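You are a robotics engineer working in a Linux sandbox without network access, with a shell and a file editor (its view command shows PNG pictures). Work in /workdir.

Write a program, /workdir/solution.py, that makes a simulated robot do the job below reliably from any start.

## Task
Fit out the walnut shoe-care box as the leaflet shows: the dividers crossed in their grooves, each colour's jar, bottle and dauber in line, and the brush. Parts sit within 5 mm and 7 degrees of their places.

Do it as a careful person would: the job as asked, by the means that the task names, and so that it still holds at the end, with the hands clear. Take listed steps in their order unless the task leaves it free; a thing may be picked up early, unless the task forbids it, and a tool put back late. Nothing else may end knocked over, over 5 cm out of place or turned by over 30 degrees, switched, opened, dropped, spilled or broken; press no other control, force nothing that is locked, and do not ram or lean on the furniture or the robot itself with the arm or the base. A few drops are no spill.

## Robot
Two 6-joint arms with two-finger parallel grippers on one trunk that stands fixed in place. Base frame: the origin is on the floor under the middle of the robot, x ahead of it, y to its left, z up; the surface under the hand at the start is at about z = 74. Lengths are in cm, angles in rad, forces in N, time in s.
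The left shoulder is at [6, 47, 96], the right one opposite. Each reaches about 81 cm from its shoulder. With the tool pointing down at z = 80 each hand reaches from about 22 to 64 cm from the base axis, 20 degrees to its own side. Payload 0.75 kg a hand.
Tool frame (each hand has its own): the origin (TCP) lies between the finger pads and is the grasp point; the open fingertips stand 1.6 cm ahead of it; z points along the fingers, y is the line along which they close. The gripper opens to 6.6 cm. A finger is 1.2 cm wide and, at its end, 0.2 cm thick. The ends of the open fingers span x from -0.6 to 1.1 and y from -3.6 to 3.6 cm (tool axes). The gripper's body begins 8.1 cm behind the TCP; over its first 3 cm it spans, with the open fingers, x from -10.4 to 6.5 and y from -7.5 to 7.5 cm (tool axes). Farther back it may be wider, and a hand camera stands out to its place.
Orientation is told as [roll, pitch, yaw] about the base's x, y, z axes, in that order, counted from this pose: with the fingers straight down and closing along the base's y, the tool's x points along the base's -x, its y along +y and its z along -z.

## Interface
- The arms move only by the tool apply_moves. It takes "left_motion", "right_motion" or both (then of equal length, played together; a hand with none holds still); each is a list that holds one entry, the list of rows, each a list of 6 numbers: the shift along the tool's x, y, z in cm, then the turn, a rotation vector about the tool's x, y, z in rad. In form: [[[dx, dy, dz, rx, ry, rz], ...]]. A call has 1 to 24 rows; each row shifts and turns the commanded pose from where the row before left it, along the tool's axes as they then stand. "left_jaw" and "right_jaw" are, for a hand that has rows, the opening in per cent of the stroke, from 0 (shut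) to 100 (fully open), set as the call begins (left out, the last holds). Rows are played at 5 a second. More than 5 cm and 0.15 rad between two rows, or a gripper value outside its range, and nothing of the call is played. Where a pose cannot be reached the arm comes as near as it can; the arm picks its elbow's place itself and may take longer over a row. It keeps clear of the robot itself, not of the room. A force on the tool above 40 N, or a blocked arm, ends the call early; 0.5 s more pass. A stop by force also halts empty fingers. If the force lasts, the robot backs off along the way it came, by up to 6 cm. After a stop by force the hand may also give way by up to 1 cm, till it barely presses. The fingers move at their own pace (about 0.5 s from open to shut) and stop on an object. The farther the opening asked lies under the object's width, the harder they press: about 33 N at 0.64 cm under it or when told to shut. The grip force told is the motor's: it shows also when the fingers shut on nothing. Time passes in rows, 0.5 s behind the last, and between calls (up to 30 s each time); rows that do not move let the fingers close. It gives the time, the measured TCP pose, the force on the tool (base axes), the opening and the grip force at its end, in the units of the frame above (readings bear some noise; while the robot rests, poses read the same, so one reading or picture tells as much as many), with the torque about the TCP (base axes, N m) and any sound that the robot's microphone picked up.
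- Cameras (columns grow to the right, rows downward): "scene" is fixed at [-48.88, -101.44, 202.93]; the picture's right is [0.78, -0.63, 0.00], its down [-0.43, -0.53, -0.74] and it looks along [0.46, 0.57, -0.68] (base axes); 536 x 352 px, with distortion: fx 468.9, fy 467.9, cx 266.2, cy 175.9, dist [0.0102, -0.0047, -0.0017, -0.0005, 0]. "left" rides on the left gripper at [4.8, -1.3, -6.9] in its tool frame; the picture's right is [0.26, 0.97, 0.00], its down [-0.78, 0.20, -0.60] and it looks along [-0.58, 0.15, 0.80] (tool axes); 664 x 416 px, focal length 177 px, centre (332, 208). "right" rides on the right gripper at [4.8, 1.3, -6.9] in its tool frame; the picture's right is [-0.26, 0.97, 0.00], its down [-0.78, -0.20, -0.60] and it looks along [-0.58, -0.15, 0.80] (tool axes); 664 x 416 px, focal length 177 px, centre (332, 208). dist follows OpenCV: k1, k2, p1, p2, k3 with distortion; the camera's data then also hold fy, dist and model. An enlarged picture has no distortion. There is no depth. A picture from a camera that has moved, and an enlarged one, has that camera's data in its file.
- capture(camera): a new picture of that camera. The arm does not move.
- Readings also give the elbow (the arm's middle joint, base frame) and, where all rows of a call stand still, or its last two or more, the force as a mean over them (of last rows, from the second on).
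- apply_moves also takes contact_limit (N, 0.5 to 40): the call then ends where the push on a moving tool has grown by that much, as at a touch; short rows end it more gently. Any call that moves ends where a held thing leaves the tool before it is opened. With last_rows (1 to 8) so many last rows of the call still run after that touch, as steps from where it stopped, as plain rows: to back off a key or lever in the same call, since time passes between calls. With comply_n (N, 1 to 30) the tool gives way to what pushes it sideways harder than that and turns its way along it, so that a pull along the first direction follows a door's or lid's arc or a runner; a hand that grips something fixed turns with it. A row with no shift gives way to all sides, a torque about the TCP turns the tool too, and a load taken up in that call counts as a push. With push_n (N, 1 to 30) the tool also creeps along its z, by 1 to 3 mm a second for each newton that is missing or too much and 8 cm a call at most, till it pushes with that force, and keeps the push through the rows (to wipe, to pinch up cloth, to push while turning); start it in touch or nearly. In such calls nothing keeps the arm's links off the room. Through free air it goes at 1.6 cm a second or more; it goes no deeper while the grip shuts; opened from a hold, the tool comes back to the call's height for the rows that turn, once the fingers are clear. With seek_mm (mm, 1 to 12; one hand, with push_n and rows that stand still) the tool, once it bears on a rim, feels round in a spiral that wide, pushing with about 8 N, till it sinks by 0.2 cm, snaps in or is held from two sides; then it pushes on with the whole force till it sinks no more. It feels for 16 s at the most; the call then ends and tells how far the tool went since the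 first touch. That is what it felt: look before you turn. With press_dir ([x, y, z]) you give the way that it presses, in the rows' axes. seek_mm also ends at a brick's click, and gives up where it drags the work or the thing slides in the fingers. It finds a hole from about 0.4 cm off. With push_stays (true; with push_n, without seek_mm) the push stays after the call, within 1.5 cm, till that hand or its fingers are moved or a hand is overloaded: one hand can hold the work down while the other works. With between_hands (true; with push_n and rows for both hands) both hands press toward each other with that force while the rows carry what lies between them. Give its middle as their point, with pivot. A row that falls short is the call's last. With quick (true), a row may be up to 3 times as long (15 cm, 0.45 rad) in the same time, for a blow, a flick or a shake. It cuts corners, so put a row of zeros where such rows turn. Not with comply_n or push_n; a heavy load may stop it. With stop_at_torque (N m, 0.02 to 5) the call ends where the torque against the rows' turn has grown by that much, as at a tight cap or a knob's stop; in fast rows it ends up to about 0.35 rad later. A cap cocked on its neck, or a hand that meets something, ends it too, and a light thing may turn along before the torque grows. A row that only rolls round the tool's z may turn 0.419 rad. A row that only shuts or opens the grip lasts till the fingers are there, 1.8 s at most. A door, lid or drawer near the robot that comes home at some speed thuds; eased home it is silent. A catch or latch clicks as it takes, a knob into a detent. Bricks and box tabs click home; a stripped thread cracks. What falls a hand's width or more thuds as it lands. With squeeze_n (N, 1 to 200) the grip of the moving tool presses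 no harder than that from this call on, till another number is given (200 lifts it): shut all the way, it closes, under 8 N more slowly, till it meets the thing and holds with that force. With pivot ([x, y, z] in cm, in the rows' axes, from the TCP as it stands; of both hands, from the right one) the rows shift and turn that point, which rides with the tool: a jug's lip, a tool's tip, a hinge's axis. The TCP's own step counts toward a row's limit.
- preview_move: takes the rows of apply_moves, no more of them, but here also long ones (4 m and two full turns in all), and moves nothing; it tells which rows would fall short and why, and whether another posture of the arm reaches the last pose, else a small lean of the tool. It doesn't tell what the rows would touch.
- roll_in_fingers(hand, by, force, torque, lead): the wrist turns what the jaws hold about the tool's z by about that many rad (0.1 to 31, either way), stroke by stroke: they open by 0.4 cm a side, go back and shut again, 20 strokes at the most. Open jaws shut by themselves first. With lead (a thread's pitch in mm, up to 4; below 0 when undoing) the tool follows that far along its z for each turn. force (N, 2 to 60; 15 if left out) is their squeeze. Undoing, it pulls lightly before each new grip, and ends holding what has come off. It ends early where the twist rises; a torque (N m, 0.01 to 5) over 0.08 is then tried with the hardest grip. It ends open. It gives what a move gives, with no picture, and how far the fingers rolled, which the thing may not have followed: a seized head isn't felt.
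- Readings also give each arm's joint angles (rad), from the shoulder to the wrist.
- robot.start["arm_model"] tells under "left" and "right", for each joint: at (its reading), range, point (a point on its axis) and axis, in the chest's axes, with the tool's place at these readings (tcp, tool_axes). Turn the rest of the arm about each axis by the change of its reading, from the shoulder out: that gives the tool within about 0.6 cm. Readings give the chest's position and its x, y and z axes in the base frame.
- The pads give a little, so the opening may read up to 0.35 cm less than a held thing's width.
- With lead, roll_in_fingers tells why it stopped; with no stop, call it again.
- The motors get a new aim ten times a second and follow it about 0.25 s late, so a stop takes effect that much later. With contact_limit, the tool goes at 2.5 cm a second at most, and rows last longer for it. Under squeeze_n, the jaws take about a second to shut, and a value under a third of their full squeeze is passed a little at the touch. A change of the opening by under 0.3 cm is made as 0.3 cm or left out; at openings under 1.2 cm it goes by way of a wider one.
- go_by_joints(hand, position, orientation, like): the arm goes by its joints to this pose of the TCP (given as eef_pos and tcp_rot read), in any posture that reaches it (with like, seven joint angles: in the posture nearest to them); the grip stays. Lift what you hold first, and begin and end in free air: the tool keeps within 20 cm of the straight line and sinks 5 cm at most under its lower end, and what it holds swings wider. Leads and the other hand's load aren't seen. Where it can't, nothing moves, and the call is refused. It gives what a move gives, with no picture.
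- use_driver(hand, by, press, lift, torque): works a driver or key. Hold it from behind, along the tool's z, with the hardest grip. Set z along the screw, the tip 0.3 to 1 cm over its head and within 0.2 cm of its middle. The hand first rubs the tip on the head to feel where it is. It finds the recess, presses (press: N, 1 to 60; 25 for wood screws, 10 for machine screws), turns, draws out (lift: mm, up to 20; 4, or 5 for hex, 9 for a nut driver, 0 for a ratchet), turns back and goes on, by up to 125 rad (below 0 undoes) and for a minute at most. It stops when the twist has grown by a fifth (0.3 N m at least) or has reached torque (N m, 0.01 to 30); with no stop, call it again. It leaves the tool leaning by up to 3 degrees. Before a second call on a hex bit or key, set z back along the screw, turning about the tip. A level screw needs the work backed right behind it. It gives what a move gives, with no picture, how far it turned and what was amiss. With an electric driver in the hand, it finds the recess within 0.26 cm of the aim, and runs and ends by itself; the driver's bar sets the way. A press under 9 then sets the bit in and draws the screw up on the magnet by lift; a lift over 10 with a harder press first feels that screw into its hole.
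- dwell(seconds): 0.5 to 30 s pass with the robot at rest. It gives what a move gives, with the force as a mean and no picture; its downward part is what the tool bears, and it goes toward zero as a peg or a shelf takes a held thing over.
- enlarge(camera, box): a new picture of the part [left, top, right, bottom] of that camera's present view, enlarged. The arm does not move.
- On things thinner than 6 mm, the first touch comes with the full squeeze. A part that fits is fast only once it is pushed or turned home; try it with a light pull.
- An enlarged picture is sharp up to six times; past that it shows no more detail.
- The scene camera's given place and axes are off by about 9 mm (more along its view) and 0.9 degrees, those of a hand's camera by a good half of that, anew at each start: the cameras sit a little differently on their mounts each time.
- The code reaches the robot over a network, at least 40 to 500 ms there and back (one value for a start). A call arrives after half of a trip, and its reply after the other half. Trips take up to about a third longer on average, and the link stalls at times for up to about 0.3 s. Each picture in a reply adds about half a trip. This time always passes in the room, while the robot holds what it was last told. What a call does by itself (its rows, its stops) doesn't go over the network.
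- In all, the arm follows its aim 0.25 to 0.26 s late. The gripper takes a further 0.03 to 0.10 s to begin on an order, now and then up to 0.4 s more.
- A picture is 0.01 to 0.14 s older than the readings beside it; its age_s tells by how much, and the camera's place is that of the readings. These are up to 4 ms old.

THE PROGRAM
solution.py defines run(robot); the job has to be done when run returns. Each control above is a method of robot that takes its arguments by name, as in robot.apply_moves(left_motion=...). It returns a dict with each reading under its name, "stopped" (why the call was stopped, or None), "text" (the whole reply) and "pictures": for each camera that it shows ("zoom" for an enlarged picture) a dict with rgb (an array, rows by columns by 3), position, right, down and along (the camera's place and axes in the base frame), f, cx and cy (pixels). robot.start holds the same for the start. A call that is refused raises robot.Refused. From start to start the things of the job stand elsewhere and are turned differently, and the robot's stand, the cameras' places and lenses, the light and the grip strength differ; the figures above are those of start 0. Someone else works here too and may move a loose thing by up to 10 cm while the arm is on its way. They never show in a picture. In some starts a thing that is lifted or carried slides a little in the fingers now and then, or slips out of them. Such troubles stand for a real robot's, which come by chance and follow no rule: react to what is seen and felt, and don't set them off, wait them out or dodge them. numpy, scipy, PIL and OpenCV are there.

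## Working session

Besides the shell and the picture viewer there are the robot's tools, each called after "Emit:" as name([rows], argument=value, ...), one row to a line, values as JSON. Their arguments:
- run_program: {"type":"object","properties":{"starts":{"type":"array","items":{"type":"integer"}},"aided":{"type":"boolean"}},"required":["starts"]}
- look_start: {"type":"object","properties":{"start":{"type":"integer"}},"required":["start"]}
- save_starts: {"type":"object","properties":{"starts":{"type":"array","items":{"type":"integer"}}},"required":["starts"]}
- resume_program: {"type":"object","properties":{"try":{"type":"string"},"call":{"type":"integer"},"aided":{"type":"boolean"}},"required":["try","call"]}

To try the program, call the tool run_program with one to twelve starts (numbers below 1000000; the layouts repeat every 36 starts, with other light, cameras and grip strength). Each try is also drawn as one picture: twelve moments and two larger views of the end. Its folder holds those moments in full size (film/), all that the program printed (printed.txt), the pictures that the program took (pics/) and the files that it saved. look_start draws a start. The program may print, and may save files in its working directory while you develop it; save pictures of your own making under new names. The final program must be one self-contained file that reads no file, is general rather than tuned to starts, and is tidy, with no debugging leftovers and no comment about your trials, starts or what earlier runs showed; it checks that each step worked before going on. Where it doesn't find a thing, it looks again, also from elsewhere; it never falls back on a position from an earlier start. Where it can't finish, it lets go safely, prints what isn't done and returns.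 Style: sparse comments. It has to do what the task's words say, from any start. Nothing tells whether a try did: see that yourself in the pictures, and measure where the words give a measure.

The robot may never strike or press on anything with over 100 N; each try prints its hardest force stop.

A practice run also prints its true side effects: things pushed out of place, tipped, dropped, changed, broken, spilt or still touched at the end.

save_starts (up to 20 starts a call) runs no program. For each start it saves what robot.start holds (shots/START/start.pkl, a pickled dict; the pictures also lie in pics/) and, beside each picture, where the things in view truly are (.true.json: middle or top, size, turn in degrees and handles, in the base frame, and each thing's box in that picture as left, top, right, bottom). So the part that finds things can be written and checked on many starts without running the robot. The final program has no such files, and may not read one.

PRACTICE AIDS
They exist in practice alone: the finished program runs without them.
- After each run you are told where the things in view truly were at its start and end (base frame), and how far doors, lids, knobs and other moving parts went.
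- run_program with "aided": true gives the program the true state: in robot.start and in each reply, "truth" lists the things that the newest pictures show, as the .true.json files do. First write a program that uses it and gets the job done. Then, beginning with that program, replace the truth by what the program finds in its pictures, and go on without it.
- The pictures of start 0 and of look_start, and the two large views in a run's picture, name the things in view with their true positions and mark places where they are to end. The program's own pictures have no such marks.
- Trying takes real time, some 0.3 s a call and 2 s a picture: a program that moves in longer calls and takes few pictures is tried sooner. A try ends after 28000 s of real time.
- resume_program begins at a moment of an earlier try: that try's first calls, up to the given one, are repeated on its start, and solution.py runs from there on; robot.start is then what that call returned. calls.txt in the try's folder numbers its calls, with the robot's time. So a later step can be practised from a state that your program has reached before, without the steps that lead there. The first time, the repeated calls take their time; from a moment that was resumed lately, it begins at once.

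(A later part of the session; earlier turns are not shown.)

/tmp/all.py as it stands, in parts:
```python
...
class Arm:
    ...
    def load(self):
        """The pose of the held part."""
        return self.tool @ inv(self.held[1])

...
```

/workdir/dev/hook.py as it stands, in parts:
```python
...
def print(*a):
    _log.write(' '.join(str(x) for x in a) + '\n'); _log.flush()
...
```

```bash
cd /workdir && python3 dev/judge.py '023_*'
```

```text
== 023_start3 | The box is fitted out.
    176 MISHAP the black jar isn't where it was opening 6.56 [64.  27.2 83.9]
    182 find black jar 13 1.61 0.57 [71.66 26.87 76.53  0.    0.    1.  ]
    worst [(0.27, 'brown tint bottle', 0), (22.76, 'blue dauber', 0)] max tilt 0 14
== 023_start7 | Not in place: long divider, short divider, short divider, short divider, black jar, brown jar, red j
    82 MISHAP the long divider doesn't go down opening 0.49 [47.5  3.9 83.3]
    92 MISHAP the long divider can't be put down as it is held opening 0.49 [47.5  3.9 83.1]
    129 MISHAP the long divider doesn't go down opening 0.48 [47.4  4.2 83.6]
    175 MISHAP the long divider can't be put down as it is held opening 0.49 [47.8 -2.1 84. ]
    202 MISSING red jar 0.0011138993596726881
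    211 MISHAP the long divider can't be put down as it is held opening 0.49 [47.1 -2.2 84.9]
    225 find red jar 13 1.63 0.51 [61.28  0.74 76.52  0.    0.    1.  ]
    253 MISHAP the long divider can't be put down as it is held opening 0.49 [47.2 -1.7 85.5]
    267 MISHAP the fingers missed the long divider opening 0.0 [ 54.6 -21.5  79.1]
    271 MISHAP the long divider isn't where it was opening 6.57 [ 59.6 -18.7  81.5]
    278 find long divider 28 1.36 0.38 [ 57.73 -21.21  75.22  -0.03   0.99   0.12]
    worst [(39.63, 'blue tint bottle', 0), (43.03, 'black dauber', 0)] max tilt 90 13
== 023_start12 | The box is fitted out.
    worst [(0.27, 'black tint bottle', 0), (19.22, 'buffing brush', 0)] max tilt 0 15
== 023_start13 | The box is fitted out.
    worst [(0.44, 'blue tint bottle', 0), (28.66, 'blue dauber', 0)] max tilt 0 14
== 023_start15 | Not in place: black dauber, brush
    176 STOP 248 stopped in row 7 (left hand): the held thing left the tool; the commanded pose is now the measured one
    177 MISHAP stopped in row 7 (left hand): the held thing left the tool; the commanded pose is now the measured one opening 0.0 [46.9 37
    183 find brown jar 13 1.81 0.6 [45.74 37.07 76.59  0.    0.    1.  ]
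    299 MISHAP the black dauber doesn't go down opening 2.01 [59.4  0.5 90.1]
    324 MISHAP the black dauber doesn't go down opening 1.97 [59.5  0.8 90.4]
    354 find black dauber 13 1.16 0.38 [ 53.81 -13.32  75.05  -1.     0.     0.01]
    worst [(0.27, 'red tint bottle', 0), (19.55, 'black dauber', 85)] max tilt 85 13
== 023_start16 | The box is fitted out.
    206 STOP 281 stopped in row 8 (right hand): the held thing left the tool; the commanded pose is now the measured one
    207 MISHAP stopped in row 8 (right hand): the held thing left the tool; the commanded pose is now the measured one opening 0.0 [36.6 1
    214 find red bottle 13 1.87 0.65 [35.67 13.41 78.16  0.    0.    1.  ]
    worst [(0.34, 'blue polish jar', 0), (24.07, 'blue dauber', 0)] max tilt 0 14
== 023_start23 | The box is fitted out.
    354 MISHAP the blue dauber doesn't go down opening 2.04 [58.7 -5.2 90.3]
    worst [(0.21, 'black polish jar', 0), (0.35, 'blue polish jar', 0)] max tilt 0 13
== 023_start26 | The box is fitted out.
    94 STOP 108 stopped in row 5 (right hand): the held thing left the tool; the commanded pose is now the measured one
    95 MISHAP stopped in row 5 (right hand): the held thing left the tool; the commanded pose is now the measured one opening 0.0 [ 43.1 
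    101 find short divider 28 1.6 0.57 [ 47.88 -33.58  76.09   0.     0.     1.  ]
    294 MISHAP the blue dauber isn't where it was opening 6.57 [ 70.1 -37.1  89.4]
    298 find blue dauber 13 1.43 0.44 [ 70.55 -35.95  79.93   0.     0.     1.  ]
    358 STOP 514 stopped in row 8 (right hand): the held thing left the tool; the commanded pose is now the measured one
    359 MISHAP stopped in row 8 (right hand): the held thing left the tool; the commanded pose is now the measured one opening 0.0 [ 55.8 
    366 find brush 28 1.58 0.55 [ 57.   -29.25  76.56   0.     0.     1.  ]
    worst [(0.24, 'blue tint bottle', 0), (0.36, 'blue polish jar', 0)] max tilt 0 13
```

```bash
cd /workdir && sed -n 44,285p runs/023_start7/log.txt | grep -v '\[call' | cut -c1-170
```

```text
   find black jar 1 1.67 0.57 [52.3  20.21 76.51  0.    0.    1.  ]
   find brown jar 1 1.67 0.5 [30.67 13.57 76.54  0.    0.    1.  ]
   find red jar 1 1.72 0.55 [62.68 -5.39 76.52  0.    0.    1.  ]
   find blue jar 1 1.82 0.6 [44.71 18.27 76.55  0.    0.    1.  ]
   find black dauber 1 1.24 0.42 [ 60.67 -35.14  79.85   0.     0.     1.  ]
   find brown dauber 1 1.4 0.48 [ 52.37 -35.42  79.84   0.     0.     1.  ]
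   find red dauber 1 1.35 0.45 [ 48.15 -35.56  79.77   0.     0.     1.  ]
   find blue dauber 1 1.38 0.43 [ 56.58 -35.25  79.7    0.     0.     1.  ]
   find brush 1 1.81 0.59 [ 57.52 -26.47  76.5    0.     0.     1.  ]
   box fit 0.49 250 [-0.344 -0.134 -0.005  0.001 -0.004 -0.005]
  pick long divider left score 0.65 off [0.07 0.22 0.03 0.   0.   0.  ] lean 24 cost 0.9  
   down [-0.04  -0.073  0.133 -0.006  0.005  0.006]
   opening 0.49 [-0.018 -0.014  0.105 -0.002  0.004  0.007]
   held [0.45, 0.45] 91 [0.031 0.002 0.006 0.005 0.005 0.009]
   box fit 0.45 247 [-0.302 -0.115  0.069 -0.002  0.005 -0.006]
   hover [-0.01   0.014 -0.035 -0.001 -0.009 -0.   ]
   work 3.7 2.8 left 3.32 [-0.137  0.116 -3.321  0.009  0.004 -0.008]
   work 2.8 2.3 left 2.96 [-0.104  0.237 -2.959  0.013  0.006  0.   ]
   held [0.42, 0.43] 83 [ 0.03  -0.033 -0.023  0.006  0.051  0.004]
   box fit 0.48 271 [-0.231 -0.083  0.058 -0.002  0.002 -0.005]
   hover [ 0.004  0.049 -0.149  0.004  0.003 -0.002]
   work 3.7 2.8 left 3.25 [-0.058  0.049 -3.249  0.009  0.003 -0.001]
   work 2.8 2.3 left 2.96 [-0.054  0.25  -2.957  0.014  0.002 -0.002]
   held [0.34, 0.38] 83 [ 0.127 -0.035 -0.027  0.006  0.063  0.002]
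   box fit 0.47 272 [-0.095 -0.023  0.037 -0.002  0.001 -0.005]
   hover [-0.038  0.004 -0.147 -0.001  0.001  0.002]
   work 3.7 2.8 left 3.21 [-0.085  0.044 -3.206  0.009  0.004  0.   ]
   work 2.8 2.3 left 2.98 [-0.082  0.245 -2.978  0.011  0.004 -0.004]
   held [0.31, 0.34] 72 [ 0.141 -0.036 -0.022  0.006  0.066  0.003]
   box fit 0.45 287 [-0.066  0.016 -0.    -0.001  0.001 -0.005]
   hover [ 0.07  -0.    -0.104  0.002  0.008  0.003]
   work 3.7 2.8 left 3.3 [-0.081  0.05  -3.299  0.011  0.004  0.001]
   work 2.8 2.3 left 3.14 [-0.257  0.365 -3.13   0.017  0.007 -0.008]
MISHAP the long divider doesn't go down opening 0.49 [47.5  3.9 83.3]
   held [0.24, 0.26] 70 [ 0.076 -0.036 -0.023  0.008  0.043 -0.   ]
   box fit 0.48 253 [-0.028  0.018 -0.016 -0.     0.001 -0.002]
   hover [ 0.034  0.077 -0.019 -0.002  0.005  0.   ]
   work 3.7 2.8 left 3.38 [-0.124  0.128 -3.372  0.01   0.004 -0.002]
   work 2.8 2.3 left 2.99 [ 0.002  0.287 -2.989  0.016  0.005  0.003]
   held [0.2, 0.25] 71 [ 0.902  0.032 -0.107 -0.013  0.198 -0.009]
   box fit 0.6 136 [-0.005 -0.013 -0.006 -0.    -0.001 -0.002]
MISHAP the long divider can't be put down as it is held opening 0.49 [47.5  3.9 83.1]
   held [0.07, 0.09] 71 [-0.039  0.018  0.096 -0.001 -0.042  0.007]
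   down [-0.181  0.068 -0.418  0.007  0.005  0.001]
   work -0.2 -0.6 left 0.38 [-0.483  0.123 -0.378  0.008  0.016 -0.   ]
   box fit 0.42 428 [ 0.091 -0.146  0.279 -0.003  0.    -0.001]
  placed long divider 0.53 [ 0.56  -0.195 -0.222  0.004 -0.     0.01 ]
   box fit 0.07 39 [-0.017  0.048 -0.049  0.001 -0.    -0.   ]
  pick long divider left score 0.51 off [-0.13 -0.24  0.22  0.    0.    0.  ] lean -32 cost 5.2  
   down [-0.006 -0.019 -0.061  0.002  0.002 -0.001]
   opening 0.49 [-0.025 -0.028 -0.03   0.004  0.002 -0.001]
   held [0.51, 0.5] 147 [ 0.034 -0.007 -0.059  0.009  0.001  0.008]
   box fit 0.5 338 [-0.174  0.185  0.073 -0.     0.002  0.002]
   hover [-0.019  0.027  0.058 -0.001  0.012  0.001]
   work 3.7 2.8 left 3.35 [-0.083  0.095 -3.347  0.008  0.002 -0.002]
   work 2.8 2.3 left 2.95 [-0.057  0.225 -2.939  0.012  0.004 -0.003]
   held [0.49, 0.48] 152 [-0.126 -0.056  0.026  0.012 -0.02  -0.009]
   box fit 0.5 335 [-0.056  0.1    0.072 -0.001  0.     0.002]
   hover [ 0.089 -0.012  0.115 -0.001 -0.002 -0.001]
   work 3.7 2.8 left 2.98 [ 0.1    0.176 -2.974  0.007 -0.002 -0.   ]
   work 2.8 2.3 left 2.8 [-0.066  0.228 -2.796  0.011  0.002 -0.005]
   held [0.47, 0.49] 169 [-0.181 -0.008  0.059  0.004 -0.042 -0.005]
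   box fit 0.49 347 [-0.012  0.058  0.044  0.    -0.     0.002]
   hover [ 0.006  0.037 -0.002  0.002 -0.002  0.002]
   work 3.7 2.8 left 2.94 [ 0.108  0.014 -2.936  0.003 -0.     0.003]
   work 2.8 2.3 left 2.87 [-0.041  0.337 -2.865  0.009  0.004  0.002]
   held [0.5, 0.52] 174 [-0.073  0.001  0.018  0.    -0.02  -0.001]
   box fit 0.46 384 [-0.027  0.059  0.003  0.002  0.     0.001]
   hover [ 0.004  0.05  -0.035 -0.003 -0.004  0.002]
   work 3.7 2.8 left 2.97 [ 0.077  0.128 -2.968  0.001 -0.002 -0.001]
   work 2.8 2.3 left 2.88 [-0.017  0.239 -2.878  0.008  0.003 -0.006]
MISHAP the long divider doesn't go down opening 0.48 [47.4  4.2 83.6]
   held [0.61, 0.63] 136 [-0.359  0.064  0.2   -0.012 -0.092  0.005]
   box fit 0.04 137 [ 0.048 -0.159  0.074 -0.001 -0.002 -0.003]
   down [-0.085  0.106 -0.067  0.002 -0.001 -0.002]
   box fit 0.26 101 [ 0.218  0.027  0.057  0.    -0.002 -0.001]
  placed long divider 0.55 [ 0.037 -0.176  0.077  0.001 -0.     0.006]
   box fit 0.06 229 [-0.141 -0.026 -0.034  0.     0.    -0.   ]
  pick long divider right score 0.81 off [-0.37  0.03 -0.05  0.    0.   -0.  ] lean 32 cost 1.6  
   down [-0.088  0.021 -0.029  0.004  0.007 -0.003]
   opening 0.49 [-0.029 -0.007 -0.045  0.006  0.012 -0.005]
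   held [0.49, 0.49] 122 [-0.002  0.01   0.003 -0.001 -0.002 -0.012]
   box fit 0.57 302 [-0.108  0.001  0.024  0.001 -0.    -0.001]
   hover [ 0.011 -0.051 -0.2   -0.     0.002 -0.002]
   work 3.7 2.8 left 3.17 [ 0.049 -0.123 -3.165 -0.007 -0.003  0.002]
   work 2.8 2.3 left 2.52 [-0.019 -0.101 -2.514 -0.009  0.     0.005]
   work 2.3 -0.3 left 1.52 [-0.117 -0.311 -1.51  -0.023  0.002  0.004]
   work -0.3 -0.7 left 1.52 [-0.528 -0.72  -1.511 -0.038  0.025  0.005]
   held [0.52, 0.53] 134 [-0.461 -0.007 -0.318  0.001 -0.139 -0.001]
   box fit 0.58 301 [-0.02  -0.003  0.008 -0.001 -0.001 -0.   ]
   held [0.54, 0.54] 128 [-0.088  0.022  0.026 -0.001 -0.017 -0.004]
   box fit 0.59 257 [-0.05  -0.01  -0.002  0.001  0.001 -0.001]
   hover [-0.045  0.015 -0.29  -0.003 -0.002 -0.   ]
   work 3.7 2.8 left 2.91 [ 0.013 -0.023 -2.911 -0.007 -0.004  0.007]
   work 2.8 2.3 left 2.33 [-0.031 -0.011 -2.328 -0.005 -0.002  0.011]
   work 2.3 -0.3 left 1.57 [-0.279 -0.453 -1.565 -0.026  0.013  0.007]
   work -0.3 -0.7 left 1.56 [-0.425 -0.611 -1.555 -0.035  0.017  0.009]
   held [0.56, 0.57] 146 [-0.499 -0.013 -0.374 -0.002 -0.149  0.005]
   box fit 0.61 256 [-0.013 -0.006 -0.001 -0.    -0.001 -0.002]
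   held [0.62, 0.62] 147 [-0.066  0.016  0.053 -0.001 -0.01  -0.003]
   box fit 0.58 243 [ 0.02   0.02   0.011  0.001 -0.001  0.001]
   hover [ 0.054 -0.013 -0.235  0.002 -0.004 -0.   ]
   work 3.7 2.8 left 2.77 [-0.015  0.008 -2.769 -0.004 -0.007  0.002]
   work 2.8 2.3 left 2.21 [-0.158  0.013 -2.212 -0.003  0.005 -0.006]
   work 2.3 -0.3 left 1.49 [-0.371 -0.273 -1.491 -0.02   0.013 -0.005]
   work -0.3 -0.7 left 1.49 [-0.496 -0.529 -1.487 -0.028  0.023 -0.012]
   held [0.6, 0.6] 154 [-0.466  0.005 -0.5   -0.003 -0.16  -0.001]
   box fit 0.58 241 [ 0.007  0.043 -0.008  0.    -0.001 -0.001]
MISHAP the long divider can't be put down as it is held opening 0.49 [47.8 -2.1 84. ]
   held [0.59, 0.59] 157 [-0.189 -0.028 -0.185  0.005 -0.068  0.004]
   box fit 0.18 66 [ 0.051  0.213  0.171  0.004 -0.    -0.002]
   down [-0.25   0.2   -1.127 -0.001  0.008 -0.004]
   work -0.2 -0.6 left 1.1 [-0.422  0.184 -1.104 -0.006  0.016 -0.003]
   held [0.59, 0.59] 159 [-0.008 -0.006  0.01   0.001 -0.001  0.001]
   box fit 0.19 63 [ 0.034  0.23   0.137  0.003 -0.001  0.   ]
   down [-0.296  0.051 -1.163 -0.001  0.01  -0.004]
   work -0.2 -0.6 left 1.14 [-0.346  0.041 -1.143 -0.001  0.011 -0.004]
   held [0.58, 0.58] 159 [-0.008 -0.002  0.014 -0.001 -0.001  0.001]
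   box fit 0.19 59 [ 0.035  0.307  0.164  0.003 -0.    -0.   ]
   down [-0.242  0.099 -0.999 -0.003  0.008 -0.008]
   work -0.2 -0.6 left 0.99 [-0.272  0.08  -0.988 -0.003  0.009 -0.008]
   box fit 0.19 107 [ 0.035  0.494  0.188  0.005  0.    -0.003]
  placed long divider 0.57 [ 0.281 -0.165  0.017  0.001 -0.001  0.014]
   box fit 0.18 96 [-0.01   0.437  0.185  0.004 -0.    -0.003]
  pick long divider right score 0.58 off [-0.03 -0.03  0.03  0.    0.   -0.  ] lean 16 cost 3.0  
   down [-0.219  0.264 -0.734  0.002  0.002  0.007]
   opening 0.49 [ 0.209 -0.24  -0.39   0.004 -0.009 -0.006]
   held [0.6, 0.6] 152 [-0.364 -0.026 -0.281  0.006 -0.038 -0.001]
   box fit 0.58 248 [-0.45   0.077 -0.04   0.001  0.004 -0.023]
   MISSING red jar 0.0011138993596726881
   hover [ 0.094 -0.125  1.695 -0.006 -0.006 -0.006]
   work 3.7 2.8 left 1.53 [ 0.64   0.097 -1.526  0.013 -0.029 -0.003]
   work 2.8 2.3 left 1.5 [ 0.198  0.052 -1.499  0.008 -0.018  0.001]
   work 2.3 -0.3 left 1.42 [-0.101 -0.549 -1.423 -0.027  0.003  0.004]
   work -0.3 -0.7 left 1.31 [-0.155 -0.705 -1.308 -0.032  0.012 -0.002]
   held [0.51, 0.61] 160 [-0.542  0.038 -0.612 -0.012 -0.161 -0.001]
   box fit 0.57 257 [-0.085  0.114  0.009  0.001 -0.    -0.009]
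MISHAP the long divider can't be put down as it is held opening 0.49 [47.1 -2.2 84.9]
   held [0.58, 0.59] 160 [-0.007 -0.008  0.023  0.003 -0.002 -0.   ]
   box fit 0.19 47 [ 0.106  0.485  0.339  0.007 -0.    -0.004]
   down [-0.013  0.058 -0.085  0.003 -0.001  0.002]
   box fit 0.14 142 [ 0.038 -0.228 -0.085 -0.002 -0.001  0.001]
  placed long divider 0.78 [ 0.095 -0.109 -0.12   0.012 -0.021  0.002]
   box fit 0.47 163 [0.006 0.137 0.034 0.001 0.    0.   ]
   box fit 0.25 345 [ 0.038  0.044  0.003  0.001 -0.001 -0.002]
   box fit 0.25 708 [-0.054  0.252 -0.008  0.002  0.001 -0.005]
   find red jar 13 1.63 0.51 [61.28  0.74 76.52  0.    0.    1.  ]
   box fit 0.04 95 [-0.002 -0.018 -0.009 -0.     0.     0.   ]
  pick long divider right score 0.65 off [ 0.01 -0.02  0.01  0.    0.   -0.  ] lean 16 cost 1.7  
   down [-0.128  0.228 -0.686  0.003 -0.002  0.005]
   opening 0.49 [ 0.229 -0.411 -0.687  0.005 -0.005 -0.008]
   held [0.62, 0.62] 149 [-0.039  0.002 -0.032 -0.    -0.01  -0.003]
   box fit 0.57 275 [-0.038 -0.037  0.005  0.     0.    -0.003]
   hover [-0.024 -0.023  0.492 -0.002 -0.004 -0.   ]
   work 3.7 2.8 left 2.27 [ 0.254  0.064 -2.273  0.008 -0.016  0.004]
   work 2.8 2.3 left 1.84 [ 0.181 -0.083 -1.841  0.006 -0.011  0.002]
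   work 2.3 -0.3 left 1.44 [-0.405 -0.233 -1.443 -0.022  0.012  0.003]
   work -0.3 -0.7 left 1.37 [-0.377 -0.391 -1.371 -0.023  0.016 -0.006]
   held [0.59, 0.59] 160 [-0.557  0.049 -0.566 -0.015 -0.161  0.001]
   box fit 0.56 270 [-0.011  0.069  0.014  0.001 -0.001 -0.001]
   held [0.67, 0.68] 159 [-0.057  0.005  0.041 -0.002 -0.01  -0.001]
   box fit 0.54 244 [-0.003  0.11   0.003  0.002 -0.001 -0.001]
   hover [-0.064  0.151 -0.943 -0.008 -0.002  0.001]
   work 3.7 2.8 left 1.97 [ 0.392 -0.039 -1.97   0.008 -0.016 -0.004]
   work 2.8 2.3 left 1.75 [ 0.101  0.025 -1.752  0.008 -0.005 -0.005]
   work 2.3 -0.3 left 1.46 [-0.186 -0.25  -1.458 -0.014  0.008 -0.   ]
   work -0.3 -0.7 left 1.4 [-0.239 -0.436 -1.403 -0.019  0.017 -0.01 ]
   held [0.63, 0.63] 168 [-0.476 -0.014 -0.613  0.004 -0.163  0.001]
   box fit 0.56 258 [-0.     0.021  0.008 -0.    -0.002 -0.001]
MISHAP the long divider can't be put down as it is held opening 0.49 [47.2 -1.7 85.5]
   held [0.59, 0.59] 166 [-0.014 -0.038  0.02   0.01  -0.005  0.002]
   box fit 0.05 70 [ 0.016  0.132  0.086  0.002  0.    -0.001]
   down [ 0.027 -0.028 -0.306 -0.006 -0.003  0.001]
   work -0.2 -0.6 left 0.28 [-0.003 -0.017 -0.284 -0.005 -0.001  0.001]
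   box fit 0.16 139 [ 0.109 -0.175 -0.083 -0.003 -0.002  0.002]
  placed long divider 0.37 [-0.068  0.442  0.017 -0.004  0.006  0.017]
   box fit 0.06 106 [ 0.082  0.057  0.06   0.001 -0.001 -0.   ]
  pick long divider right score 0.31 off [-0.03  0.09 -0.04  0.    0.    0.  ] lean 16 cost 1.2  
   down [-0.282  0.316 -2.211  0.003 -0.001  0.005]
   opening 0.0 [ 0.606 -0.442 -1.393  0.009 -0.027 -0.007]
MISHAP the fingers missed the long divider opening 0.0 [ 54.6 -21.5  79.1]
   box fit 0.41 167 [-0.251 -0.36  -0.041 -0.003  0.004  0.014]
  pick long divider right score 0.24 off [ 0.24  0.06  0.02  0.    0.   -0.  ] lean 32 cost 2.2  
MISHAP the long divider isn't where it was opening 6.57 [ 59.6 -18.7  81.5]
   box fit 0.51 581 [ 0.097 -0.985 -0.436 -0.018 -0.003  0.002]
   box fit 0.49 822 [-0.136 -1.235 -0.222 -0.014  0.003  0.011]
   box fit 0.22 147 [-0.108 -0.005 -0.028 -0.     0.002  0.001]
   find long divider 28 1.36 0.38 [ 57.73 -21.21  75.22  -0.03   0.99   0.12]
Not in place: long divider, short divider, short divider, short divider, black jar, brown jar, red jar, blue jar, black bottle, brown bottle, red bottle, blue bottle, bla
```

View /workdir/runs/023_start7/film.png

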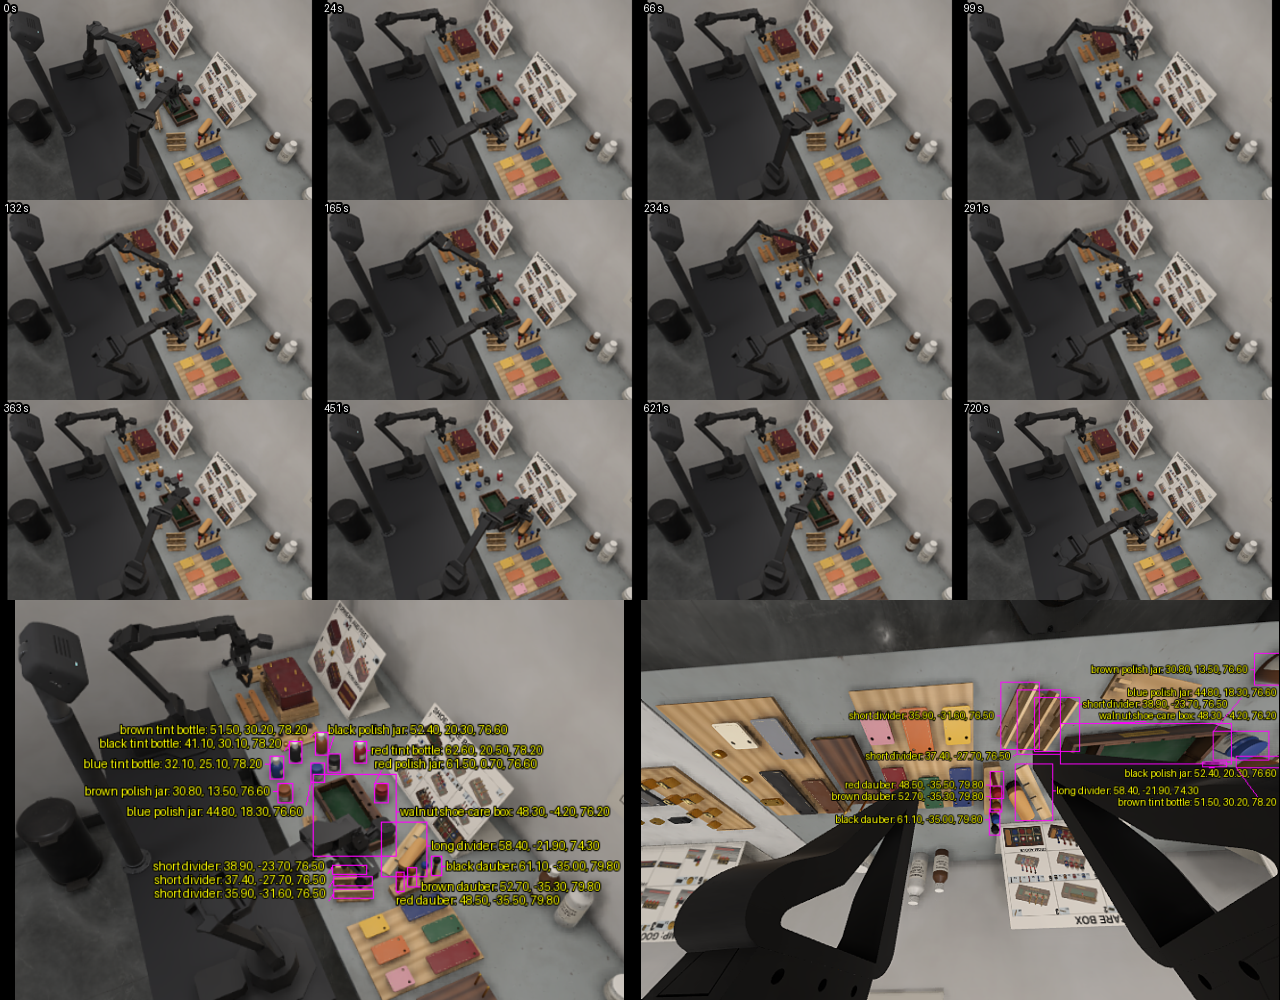

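```bash
cd /workdir && cat dev/pics.py; grep -n 'picture' runs/023_start7/log.txt | sed -n 20,60p | tr '\n' ' '; echo; sed -n 52,75p runs/022_start7/log.txt | cut -c1-150; sed -n 1,36p runs/023_start7/log.txt | grep 'box fit'
```

```text
import pickle,sys,cv2,numpy as np,glob
d=glob.glob('/workdir/runs/'+sys.argv[1]+'*')[0]; R=pickle.load(open(d+'/rec.pkl','rb'))
P=[r for n,k,r in R['calls'] if n in('capture','enlarge')]
ims=[]; opts=[a for a in sys.argv[2:] if '=' in a]; o=dict(a.split('=') for a in opts); sc=float(o.get('s',1.5)); cols=int(o.get('c',2))
for k in [int(a) for a in sys.argv[2:] if '=' not in a]:
    r=P[k-1]; im=cv2.imdecode(list(r['pictures'].values())[0]['rgb'],1)[...,::-1]
    im=np.clip(255*(im/255.)**.75,0,255).astype(np.uint8)
    im=cv2.resize(im,None,fx=sc,fy=sc,interpolation=cv2.INTER_CUBIC)
    if o.get('e','1')=='1':
      for i,u in enumerate(R.get('fits',{}).get(k,[])[-4:]):
        for x,y in ((u+.5)*sc).astype(int):
            if 0<x<im.shape[1] and 0<y<im.shape[0]: im[y-1:y+1,x]=[(0,255,255),(255,0,255),(255,255,0),(0,255,0)][i%4]
    im=im[:int(float(o.get('h',300))*sc),int(float(o.get('x0',60))*sc):int(float(o.get('x1',604))*sc)].copy()
    cv2.putText(im,str(k),(5,20),0,.7,(255,255,255),2); ims.append(im)
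    if 't' in o: print(k,[(t['name'][:14],t['centre'],t['yaw'],t['tilt']) for t in r.get('truth',[]) if o['t'] in t['name']])
ims+=[ims[0]*0]*(-len(ims)%cols)
cv2.imwrite('/workdir/view/a.png',np.vstack([np.hstack(ims[i:i+cols]) for i in range(0,len(ims),cols)]))
34:   [call 47 picture 20] 53:   [call 49 picture 21] 58:   [call 58 picture 22] 64:   [call 65 picture 23] 70:   [call 73 picture 24] 76:   [call 78 picture 25] 83:   [call 87 picture 26] 89:   [call 95 picture 27] 93:   [call 101 picture 28] 97:   [call 110 picture 29] 100:   [call 113 picture 30] 105:   [call 122 picture 31] 111:   [call 130 picture 32] 117:   [call 138 picture 33] 123:   [call 143 picture 34] 130:   [call 154 picture 35] 134:   [call 163 picture 36] 137:   [call 166 picture 37] 142:   [call 179 picture 38] 150:   [call 186 picture 39] 153:   [call 188 picture 40] 161:   [call 197 picture 41] 164:   [call 199 picture 42] 172:   [call 209 picture 43] 176:   [call 214 picture 44] 181:   [call 222 picture 45] 186:   [call 230 picture 46] 191:   [call 240 picture 47] 194:   [call 242 picture 48] 199:   [call 256 picture 49] 208:   [call 266 picture 50] 212:   [call 271 picture 51] 216:   [call 278 picture 52] 219:   [call 280 picture 53] 221:   [call 282 picture 54] 223:   [call 285 picture 55] 226:   [call 287 picture 56] 231:   [call 300 picture 57] 239:   [call 310 picture 58] 242:   [call 312 picture 59] 250:   [call 322 picture 60] 
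   find brush 1 1.81 0.59 [ 57.58 -26.44  76.5    0.     0.     1.  ]
   [call 49 picture 21]
   box fit 0.74 232 [ 0.056 -0.052  0.006 -0.002  0.    -0.001]
  pick long divider left score 0.63 off [0.04 0.   0.01 0.   0.   0.  ] lean 24 cost 0.9 
   down [-0.041 -0.031 -0.107 -0.003  0.006  0.001]
   opening 0.49 [-0.029  0.007 -0.075  0.001  0.004  0.001]
   [call 60 picture 22]
   held [0.46, 0.46] 95 [ 0.018  0.013  0.043 -0.001  0.002  0.007]
   box fit 0.7 258 [ 0.022  0.001  0.032 -0.002 -0.002 -0.001]
   hover [ 0.015 -0.043  0.169 -0.    -0.001  0.001]
   work 3.7 2.8 left 2.91 [ 0.022  0.037 -2.913  0.001  0.001 -0.   ]
   work 2.8 2.3 left 2.22 [-0.004 -0.034 -2.222  0.001 -0.004 -0.003]
   work 2.3 -0.3 left -0.03 [-0.01  -0.043  0.033 -0.003 -0.006 -0.007]
   [call 69 picture 23]
   box fit 0.64 616 [ 0.015  0.017  0.002 -0.003 -0.002  0.001]
  placed long divider 0.68 [ 0.04   0.022  0.001 -0.005 -0.     0.003]
   [call 71 picture 24]
   box fit 0.65 727 [ 0.008 -0.01   0.013 -0.002  0.001 -0.001]
   [call 73 picture 25]
   box fit 0.72 617 [-0.028 -0.024 -0.015 -0.001  0.001 -0.003]
  inspect long divider 0.52 [0.066 0.003]
   [call 76 picture 26]
   box fit 0.76 39 [-0.     0.047  0.035  0.001 -0.001  0.   ]
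  pick short divider right score 0.57 off [-0.01  0.   -0.05  0.    0.   -0.  ] lean 8 cost 0.6 
   box fit 0.73 820 [-0.002 -0.001 -0.156 -0.012 -0.02  -0.   ]
   box fit 0.71 710 [ 0.199  0.191  0.358  0.016 -0.017  0.001]
   box fit 0.61 682 [-0.801 -0.788  0.355 -0.014  0.001 -0.036]
   box fit 0.74 542 [-0.173  0.156  0.158  0.003  0.002  0.   ]
   box fit 0.68 561 [ 0.187  0.362 -0.073  0.006  0.004  0.004]
   box fit 0.7 570 [-0.054 -0.228 -0.194 -0.007  0.009 -0.001]
   box fit 0.78 400 [ 0.054  0.012  0.068  0.003 -0.004  0.001]
   box fit 0.73 741 [-0.049  0.027  0.008 -0.001 -0.001  0.   ]
   box fit 0.71 668 [-0.109  0.006  0.032 -0.001 -0.002  0.001]
   box fit 0.75 688 [-0.021  0.005 -0.007  0.001 -0.003 -0.001]
   box fit 0.65 719 [-0.051  0.026 -0.109 -0.005 -0.005  0.002]
   box fit 0.66 751 [ 0.043  0.002 -0.033 -0.002  0.001  0.001]
   box fit 0.73 691 [ 0.008  0.121 -0.047  0.001  0.     0.003]
   box fit 0.64 711 [-0.082 -0.033 -0.021 -0.    -0.001 -0.002]
   box fit 0.6 633 [ 0.033  0.121 -0.001 -0.001 -0.002 -0.001]
```

```bash
cd /workdir && python3 - <<'EOF'
import pickle
R=pickle.load(open('runs/023_start7/rec.pkl','rb'))
last={}
for i,(n,k,r) in enumerate(R['calls']):
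    for t in r.get('truth',[]):
        if 'box' in t['name'] or 'red polish' in t['name']:
            c=(tuple(t['centre']),t['yaw'])
            if last.get(t['name'])!=c: print(i+1,n,round(r['time'],1),t['name'],c); last[t['name']]=c
EOF
python3 dev/pics.py 023_start7 21 22 23 38 s=1.2 h=300 x0=30 x1=634
```

```text
1 apply_moves 3.0 walnut shoe-care box ((49.5, -2.4, 76.2), -87.0)
1 apply_moves 3.0 red polish jar ((62.9, -5.3, 76.6), 168.0)
48 apply_moves 109.8 walnut shoe-care box ((49.2, -6.7, 76.2), -87.0)
213 apply_moves 448.2 walnut shoe-care box ((49.2, -6.6, 76.2), -87.0)
220 apply_moves 458.3 walnut shoe-care box ((49.3, -6.6, 76.4), -87.0)
221 apply_moves 459.9 walnut shoe-care box ((49.3, -6.6, 76.2), -87.0)Traceback (most recent call last):
  File "<stdin>", line 8, in <module>
KeyError: 'time'
```

View /workdir/view/a.png

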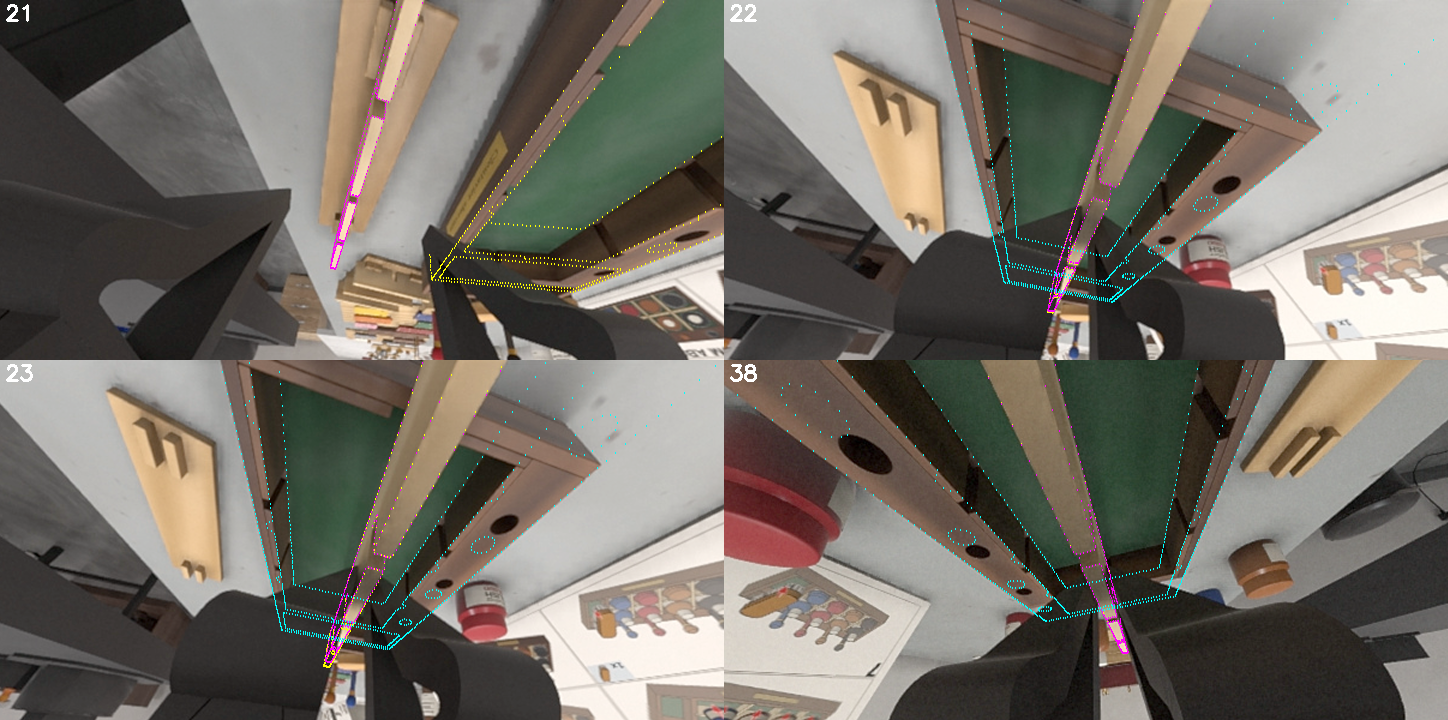

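```bash
cd /workdir && python3 dev/pics.py 023_start7 46 47 48 56 s=1.1 h=330 x0=30 x1=634; sed -n 262,362p runs/023_start15/log.txt | grep -v 'box fit' | cut -c1-150
```

```text
  placed brown bottle 0.76 [-0.027 -0.107  0.022  0.003  0.018 -0.   ]
   [call 386 picture 73]
   [call 388 picture 74]
  inspect black bottle 0.61 [0.104 0.019]
  inspect brown bottle 0.65 [0.193 0.011]
  inspect red bottle 0.57 [0.229 0.018]
  inspect blue bottle 0.65 [0.171 0.015]
   [call 392 picture 75]
  pick black dauber right score 0.78 off [-0.08 -0.05 -0.06  0.    0.    0.  ] lean -44 cost 9.8 relay 
   down [ 0.052  0.037 -0.017  0.    -0.004  0.   ]
   opening 2.04 [-0.049  0.063 -0.039 -0.002  0.003  0.003]
   [call 402 picture 76]
   held [0.47, 0.44] 43 [-0.108 -0.03  -0.118  0.002 -0.007  0.001]
   hover [-0.049  0.042  0.287  0.009  0.011  0.001]
   work 3.7 2.8 left 2.99 [-0.105  0.012 -2.986 -0.002  0.003  0.003]
   work 2.8 2.3 left 2.97 [-0.09  -0.103 -2.963 -0.004  0.006 -0.004]
   [call 410 picture 77]
   held [0.47, 0.42] 43 [ 0.005 -0.024 -0.16   0.001 -0.007  0.001]
   hover [-0.027 -0.02   0.219  0.009  0.006 -0.001]
   work 3.7 2.8 left 3.1 [-0.06  -0.1   -3.096 -0.004  0.011 -0.   ]
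   work 2.8 2.3 left 3.08 [-0.13  -0.145 -3.061 -0.013  0.017 -0.001]
   [call 418 picture 78]
   held [0.49, 0.53] 31 [ 0.44  -0.168  0.327  0.017  0.059  0.01 ]
   hover [-0.206 -0.075 -1.026 -0.014  0.011  0.004]
   work 3.7 2.8 left 3.29 [-0.224 -0.173 -3.28  -0.006  0.012  0.001]
   work 2.8 2.3 left 3.26 [-0.195 -0.208 -3.237 -0.015  0.02  -0.   ]
   [call 426 picture 79]
   held [0.53, 0.6] 23 [ 0.163  0.003 -0.102  0.001  0.009  0.   ]
   hover [-0.011  0.048  0.315 -0.003 -0.004 -0.   ]
   work 3.7 2.8 left 3.22 [-0.164 -0.126 -3.205 -0.009  0.011 -0.   ]
   work 2.8 2.3 left 3.2 [-0.233 -0.21  -3.184 -0.015  0.014  0.003]
MISHAP the black dauber doesn't go down opening 2.01 [59.4  0.5 90.1]
   [call 440 picture 80]
   held [0.59, 0.58] 23 [-0.024 -0.001 -0.03   0.001 -0.005  0.001]
   hover [ 0.025  0.013  0.132 -0.002 -0.003 -0.   ]
   work 3.7 2.8 left 3.23 [-0.155 -0.024 -3.226 -0.002  0.008  0.004]
   work 2.8 2.3 left 3.2 [-0.291 -0.164 -3.181 -0.006  0.019 -0.003]
   [call 445 picture 81]
   held [0.7, 0.71] 23 [ 0.058 -0.028 -0.018  0.003  0.004  0.002]
   hover [-0.003  0.151  0.023 -0.    -0.005  0.005]
   work 3.7 2.8 left 3.17 [-0.116 -0.125 -3.164 -0.008  0.009 -0.002]
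   work 2.8 2.3 left 3.12 [-0.284 -0.286 -3.094 -0.017  0.022 -0.001]
   [call 453 picture 82]
   held [0.58, 0.6] 24 [-0.036 -0.071 -0.054  0.007 -0.008  0.004]
   hover [ 0.001  0.016 -0.23  -0.006  0.003  0.003]
   work 3.7 2.8 left 3.13 [-0.103 -0.223 -3.119 -0.006  0.009 -0.004]
   work 2.8 2.3 left 3.08 [-0.114 -0.304 -3.072 -0.009  0.012 -0.   ]
   [call 458 picture 83]
   held [0.67, 0.69] 23 [ 0.025 -0.032 -0.108  0.004 -0.004  0.002]
   hover [ 0.044 -0.087  0.04   0.003  0.008 -0.004]
   work 3.7 2.8 left 3.11 [-0.188 -0.302 -3.095 -0.011  0.018 -0.004]
   work 2.8 2.3 left 3.07 [-0.19  -0.13  -3.058 -0.005  0.017 -0.002]
MISHAP the black dauber doesn't go down opening 1.97 [59.5  0.8 90.4]
   [call 472 picture 84]
   held [0.56, 0.56] 23 [ 0.077 -0.084 -0.123  0.008 -0.004  0.004]
   hover [ 0.032 -0.04  -0.814 -0.008 -0.001  0.002]
   work 3.7 2.8 left 3.19 [-0.174 -0.022 -3.176 -0.009  0.007 -0.001]
   work 2.8 2.3 left 3.09 [-0.201 -0.258 -3.076 -0.014  0.013 -0.   ]
   [call 480 picture 85]
   held [0.62, 0.64] 23 [ 0.101 -0.006 -0.091  0.001  0.001  0.   ]
   hover [ 0.002 -0.045 -0.069  0.001 -0.001 -0.002]
   work 3.7 2.8 left 3.09 [-0.194 -0.069 -3.089 -0.005  0.002  0.002]
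   work 2.8 2.3 left 2.94 [-0.071 -0.143 -2.929 -0.009  0.01  -0.003]
   [call 486 picture 86]
   held [0.6, 0.58] 23 [ 0.074 -0.015 -0.098  0.002 -0.002  0.001]
   hover [ 0.017 -0.004  0.023 -0.002  0.01  -0.001]
   work 3.7 2.8 left 2.97 [-0.055 -0.087 -2.968 -0.002  0.006 -0.   ]
   work 2.8 2.3 left 2.75 [-0.066 -0.258 -2.736 -0.01   0.011 -0.002]
   work 2.3 -0.3 left 2.29 [-0.349 -0.69  -2.251 -0.034  0.036 -0.004]
   work -0.3 -0.7 left -0.64 [-0.229  0.211  0.644 -0.    -0.002  0.005]
   [call 498 picture 87]
  placed black dauber 0.25 [-0.174 -0.039 -0.035  0.    -0.017 -0.   ]
   [call 501 picture 88]
   [call 503 picture 89]
   [call 506 picture 90]
   find black dauber 13 1.16 0.38 [ 53.81 -13.32  75.05  -1.     0.     0.01]
   [call 509 picture 91]
  pick brown dauber right score 0.67 off [-0.07 -0.09 -0.03  0.    0.    0.  ] lean -60 cost 10.2 relay 
   down [-0.007 -0.052 -0.212 -0.001  0.001 -0.006]
   opening 2.04 [-0.006 -0.055 -0.223 -0.001  0.002 -0.003]
   [call 519 picture 92]
   held [0.52, 0.53] 84 [-0.038 -0.126  0.082  0.009  0.004  0.01 ]
```

View /workdir/view/a.png

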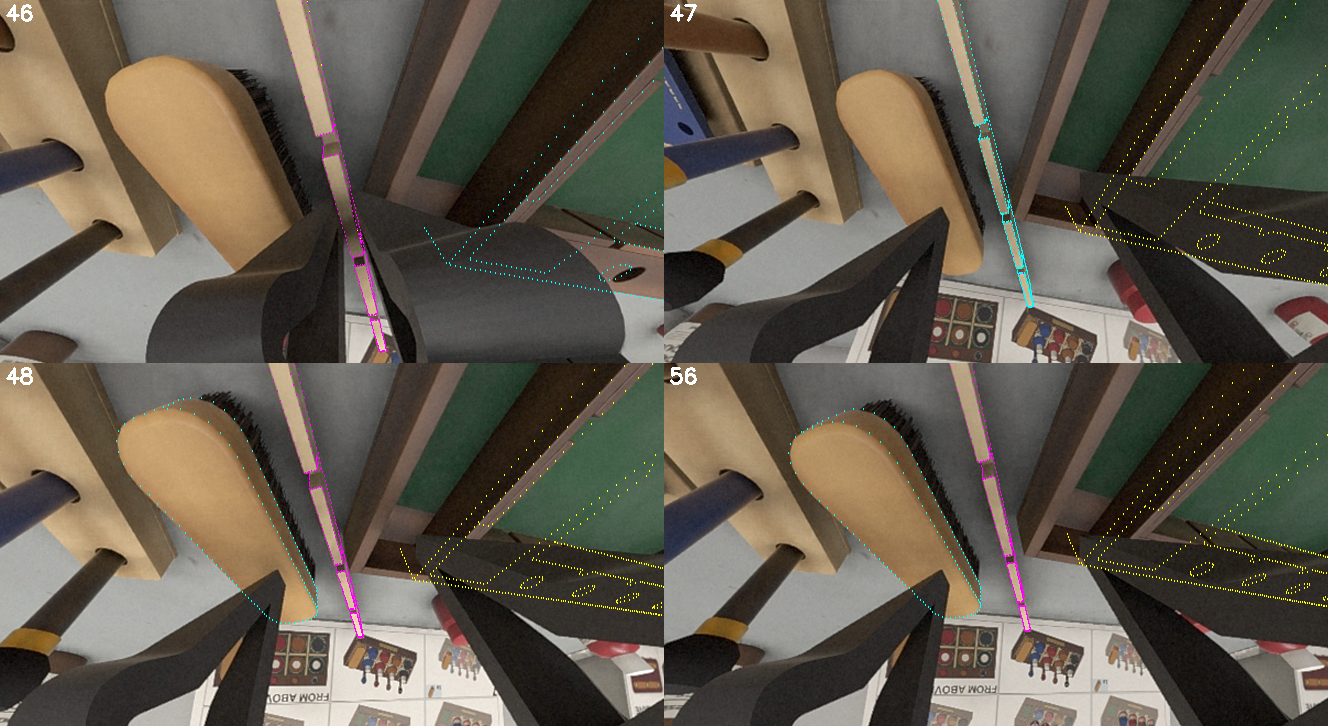

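```bash
cd /workdir && python3 dev/pics.py 023_start15 75 76 77 78 80 86 s=1.3 h=260 x0=80 x1=600 t=dauber; sed -n 362,470p runs/023_start15/log.txt | grep -v '\[call' | cut -c1-130
```

```text
75 [('black dauber', [69.3, -23.6, 79.8], -85.0, 0), ('brown dauber', [61.0, -24.4, 79.8], -85.0, 0), ('red dauber', [56.8, -24.8, 79.8], -85.0, 0)]
76 [('black dauber', [60.3, 1.2, 85.4], -19.0, 3), ('brown dauber', [60.9, -24.4, 79.8], -85.0, 0), ('red dauber', [56.7, -24.8, 79.8], -85.0, 0)]
77 [('black dauber', [60.3, 1.1, 85.6], -19.0, 3), ('brown dauber', [60.9, -24.4, 79.8], -85.0, 0), ('red dauber', [56.7, -24.8, 79.8], -85.0, 0)]
78 [('black dauber', [60.2, 1.2, 86.2], -18.0, 2), ('brown dauber', [60.9, -24.4, 79.8], -85.0, 0), ('red dauber', [56.7, -24.8, 79.8], -85.0, 0)]
80 [('black dauber', [59.8, 0.7, 85.2], -34.0, 6), ('brown dauber', [60.9, -24.4, 79.8], -85.0, 0), ('red dauber', [56.7, -24.8, 79.8], -85.0, 0)]
86 [('black dauber', [59.8, -0.3, 86.2], -5.0, 22), ('brown dauber', [60.9, -24.4, 79.8], -85.0, 0), ('red dauber', [56.7, -24.8, 79.8], -85.0, 0)]
   box fit 0.68 170 [-0.025  0.029  0.04   0.001 -0.     0.001]
   hover [ 0.126 -0.17   0.424  0.023  0.013 -0.001]
   work 3.7 2.8 left 2.65 [-0.007  0.055 -2.656  0.006 -0.004  0.002]
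   work 2.8 2.3 left 2.33 [ 0.048 -0.122 -2.323  0.001  0.005 -0.003]
   work 2.3 -0.3 left 0.19 [-0.071 -0.164 -0.185 -0.004  0.007 -0.001]
   box fit 0.57 349 [ 0.001 -0.001  0.008  0.    -0.     0.001]
  placed brown dauber 0.7 [-0.021 -0.241  0.026 -0.029  0.006  0.   ]
   box fit 0.59 283 [-0.012  0.027  0.011  0.    -0.    -0.004]
  pick brown dauber left score 0.66 off [ 0.02  0.07 -0.05  0.    0.    0.  ] lean 32 cost 1.0  
   down [ 0.017 -0.067 -0.301 -0.    -0.01   0.002]
   opening 2.04 [-0.014 -0.107 -0.323 -0.002 -0.007  0.001]
   held [0.69, 0.68] 84 [-0.151 -0.072  0.159  0.005 -0.024 -0.002]
   box fit 0.66 300 [ 0.016 -0.023  0.02  -0.001  0.    -0.002]
   hover [-0.004  0.037 -0.3    0.001  0.    -0.002]
   work 3.7 2.8 left 3.01 [-0.051  0.054 -3.008  0.001  0.003  0.001]
   work 2.8 2.3 left 2.27 [-0.008  0.078 -2.267  0.002  0.001  0.002]
   work 2.3 -0.3 left -0.09 [-0.104 -0.007  0.095  0.     0.007 -0.001]
   box fit 0.65 301 [-0.016 -0.015  0.019 -0.001  0.001 -0.002]
  placed brown dauber 0.61 [-0.005  0.097 -0.088  0.004  0.007  0.   ]
   box fit 0.65 627 [ 0.012  0.033  0.057  0.004 -0.001 -0.001]
  pick blue dauber right score 0.67 off [-0.01  0.92  0.01  0.    0.    0.  ] lean -52 cost 9.7  
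   down [-0.015 -0.043 -0.12  -0.002 -0.     0.001]
   opening 2.04 [ 0.026 -0.053 -0.081 -0.003 -0.002  0.001]
   held [0.5, 0.51] 83 [-0.449 -0.045 -0.715  0.003 -0.092  0.003]
   box fit 0.59 327 [ 0.015  0.02   0.016  0.    -0.001  0.   ]
   hover [ 0.005  0.045 -0.891 -0.001  0.005 -0.002]
   work 3.7 2.8 left 3.3 [ 0.151 -0.144 -3.297 -0.006  0.004 -0.003]
   work 2.8 2.3 left 3.25 [ 0.073 -0.33  -3.24  -0.013  0.004  0.001]
   held [0.43, 0.47] 69 [ 0.013  0.119 -0.116 -0.008 -0.007 -0.009]
   box fit 0.57 277 [-0.005 -0.032  0.013 -0.001 -0.001  0.   ]
   hover [ 0.137 -0.153 -0.129  0.006  0.007 -0.002]
   work 3.7 2.8 left 3.34 [ 0.051 -0.152 -3.332 -0.005  0.001 -0.   ]
   work 2.8 2.3 left 3.32 [-0.022 -0.212 -3.305 -0.013  0.009  0.004]
   held [0.51, 0.52] 73 [-0.12  -0.005 -0.211  0.    -0.029  0.   ]
   box fit 0.57 270 [ 0.007 -0.004  0.01   0.    -0.001  0.   ]
   hover [ 0.185 -0.157  0.057  0.015  0.007 -0.001]
   work 3.7 2.8 left 2.65 [ 0.094 -0.078 -2.653  0.005 -0.    -0.004]
   work 2.8 2.3 left 1.97 [ 0.146  0.04  -1.979  0.009 -0.009  0.001]
   work 2.3 -0.3 left -0.03 [-0.079 -0.03   0.033 -0.001  0.004 -0.   ]
   box fit 0.53 481 [ 0.012  0.007  0.003  0.    -0.     0.001]
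  placed blue dauber 0.63 [ 0.014 -0.208 -0.064 -0.012 -0.005 -0.   ]
  pick red dauber right score 0.6 off [-0.37 -0.06 -0.06  0.    0.    0.  ] lean -56 cost 5.7  
   down [-0.08  -0.033 -0.037 -0.005  0.007 -0.001]
   opening 2.04 [-0.09  -0.054 -0.046 -0.007  0.008 -0.002]
   held [0.56, 0.6] 67 [-0.029 -0.008  0.043  0.002  0.003  0.001]
   box fit 0.6 82 [ 0.013  0.011 -0.002  0.    -0.001  0.001]
   hover [-0.066  0.086  0.285 -0.012 -0.011  0.002]
   work 3.7 2.8 left 2.65 [ 0.02   0.025 -2.656  0.007  0.002  0.   ]
   work 2.8 2.3 left 2.33 [-0.052 -0.085 -2.332  0.011  0.009  0.   ]
   work 2.3 -0.3 left 0.05 [-0.123  0.005 -0.046 -0.003  0.009  0.001]
   box fit 0.43 238 [ 0.018  0.024 -0.011  0.001 -0.     0.   ]
  placed red dauber 0.71 [-0.102 -0.112 -0.126 -0.006  0.014 -0.   ]
Not in place: black dauber, brush
```

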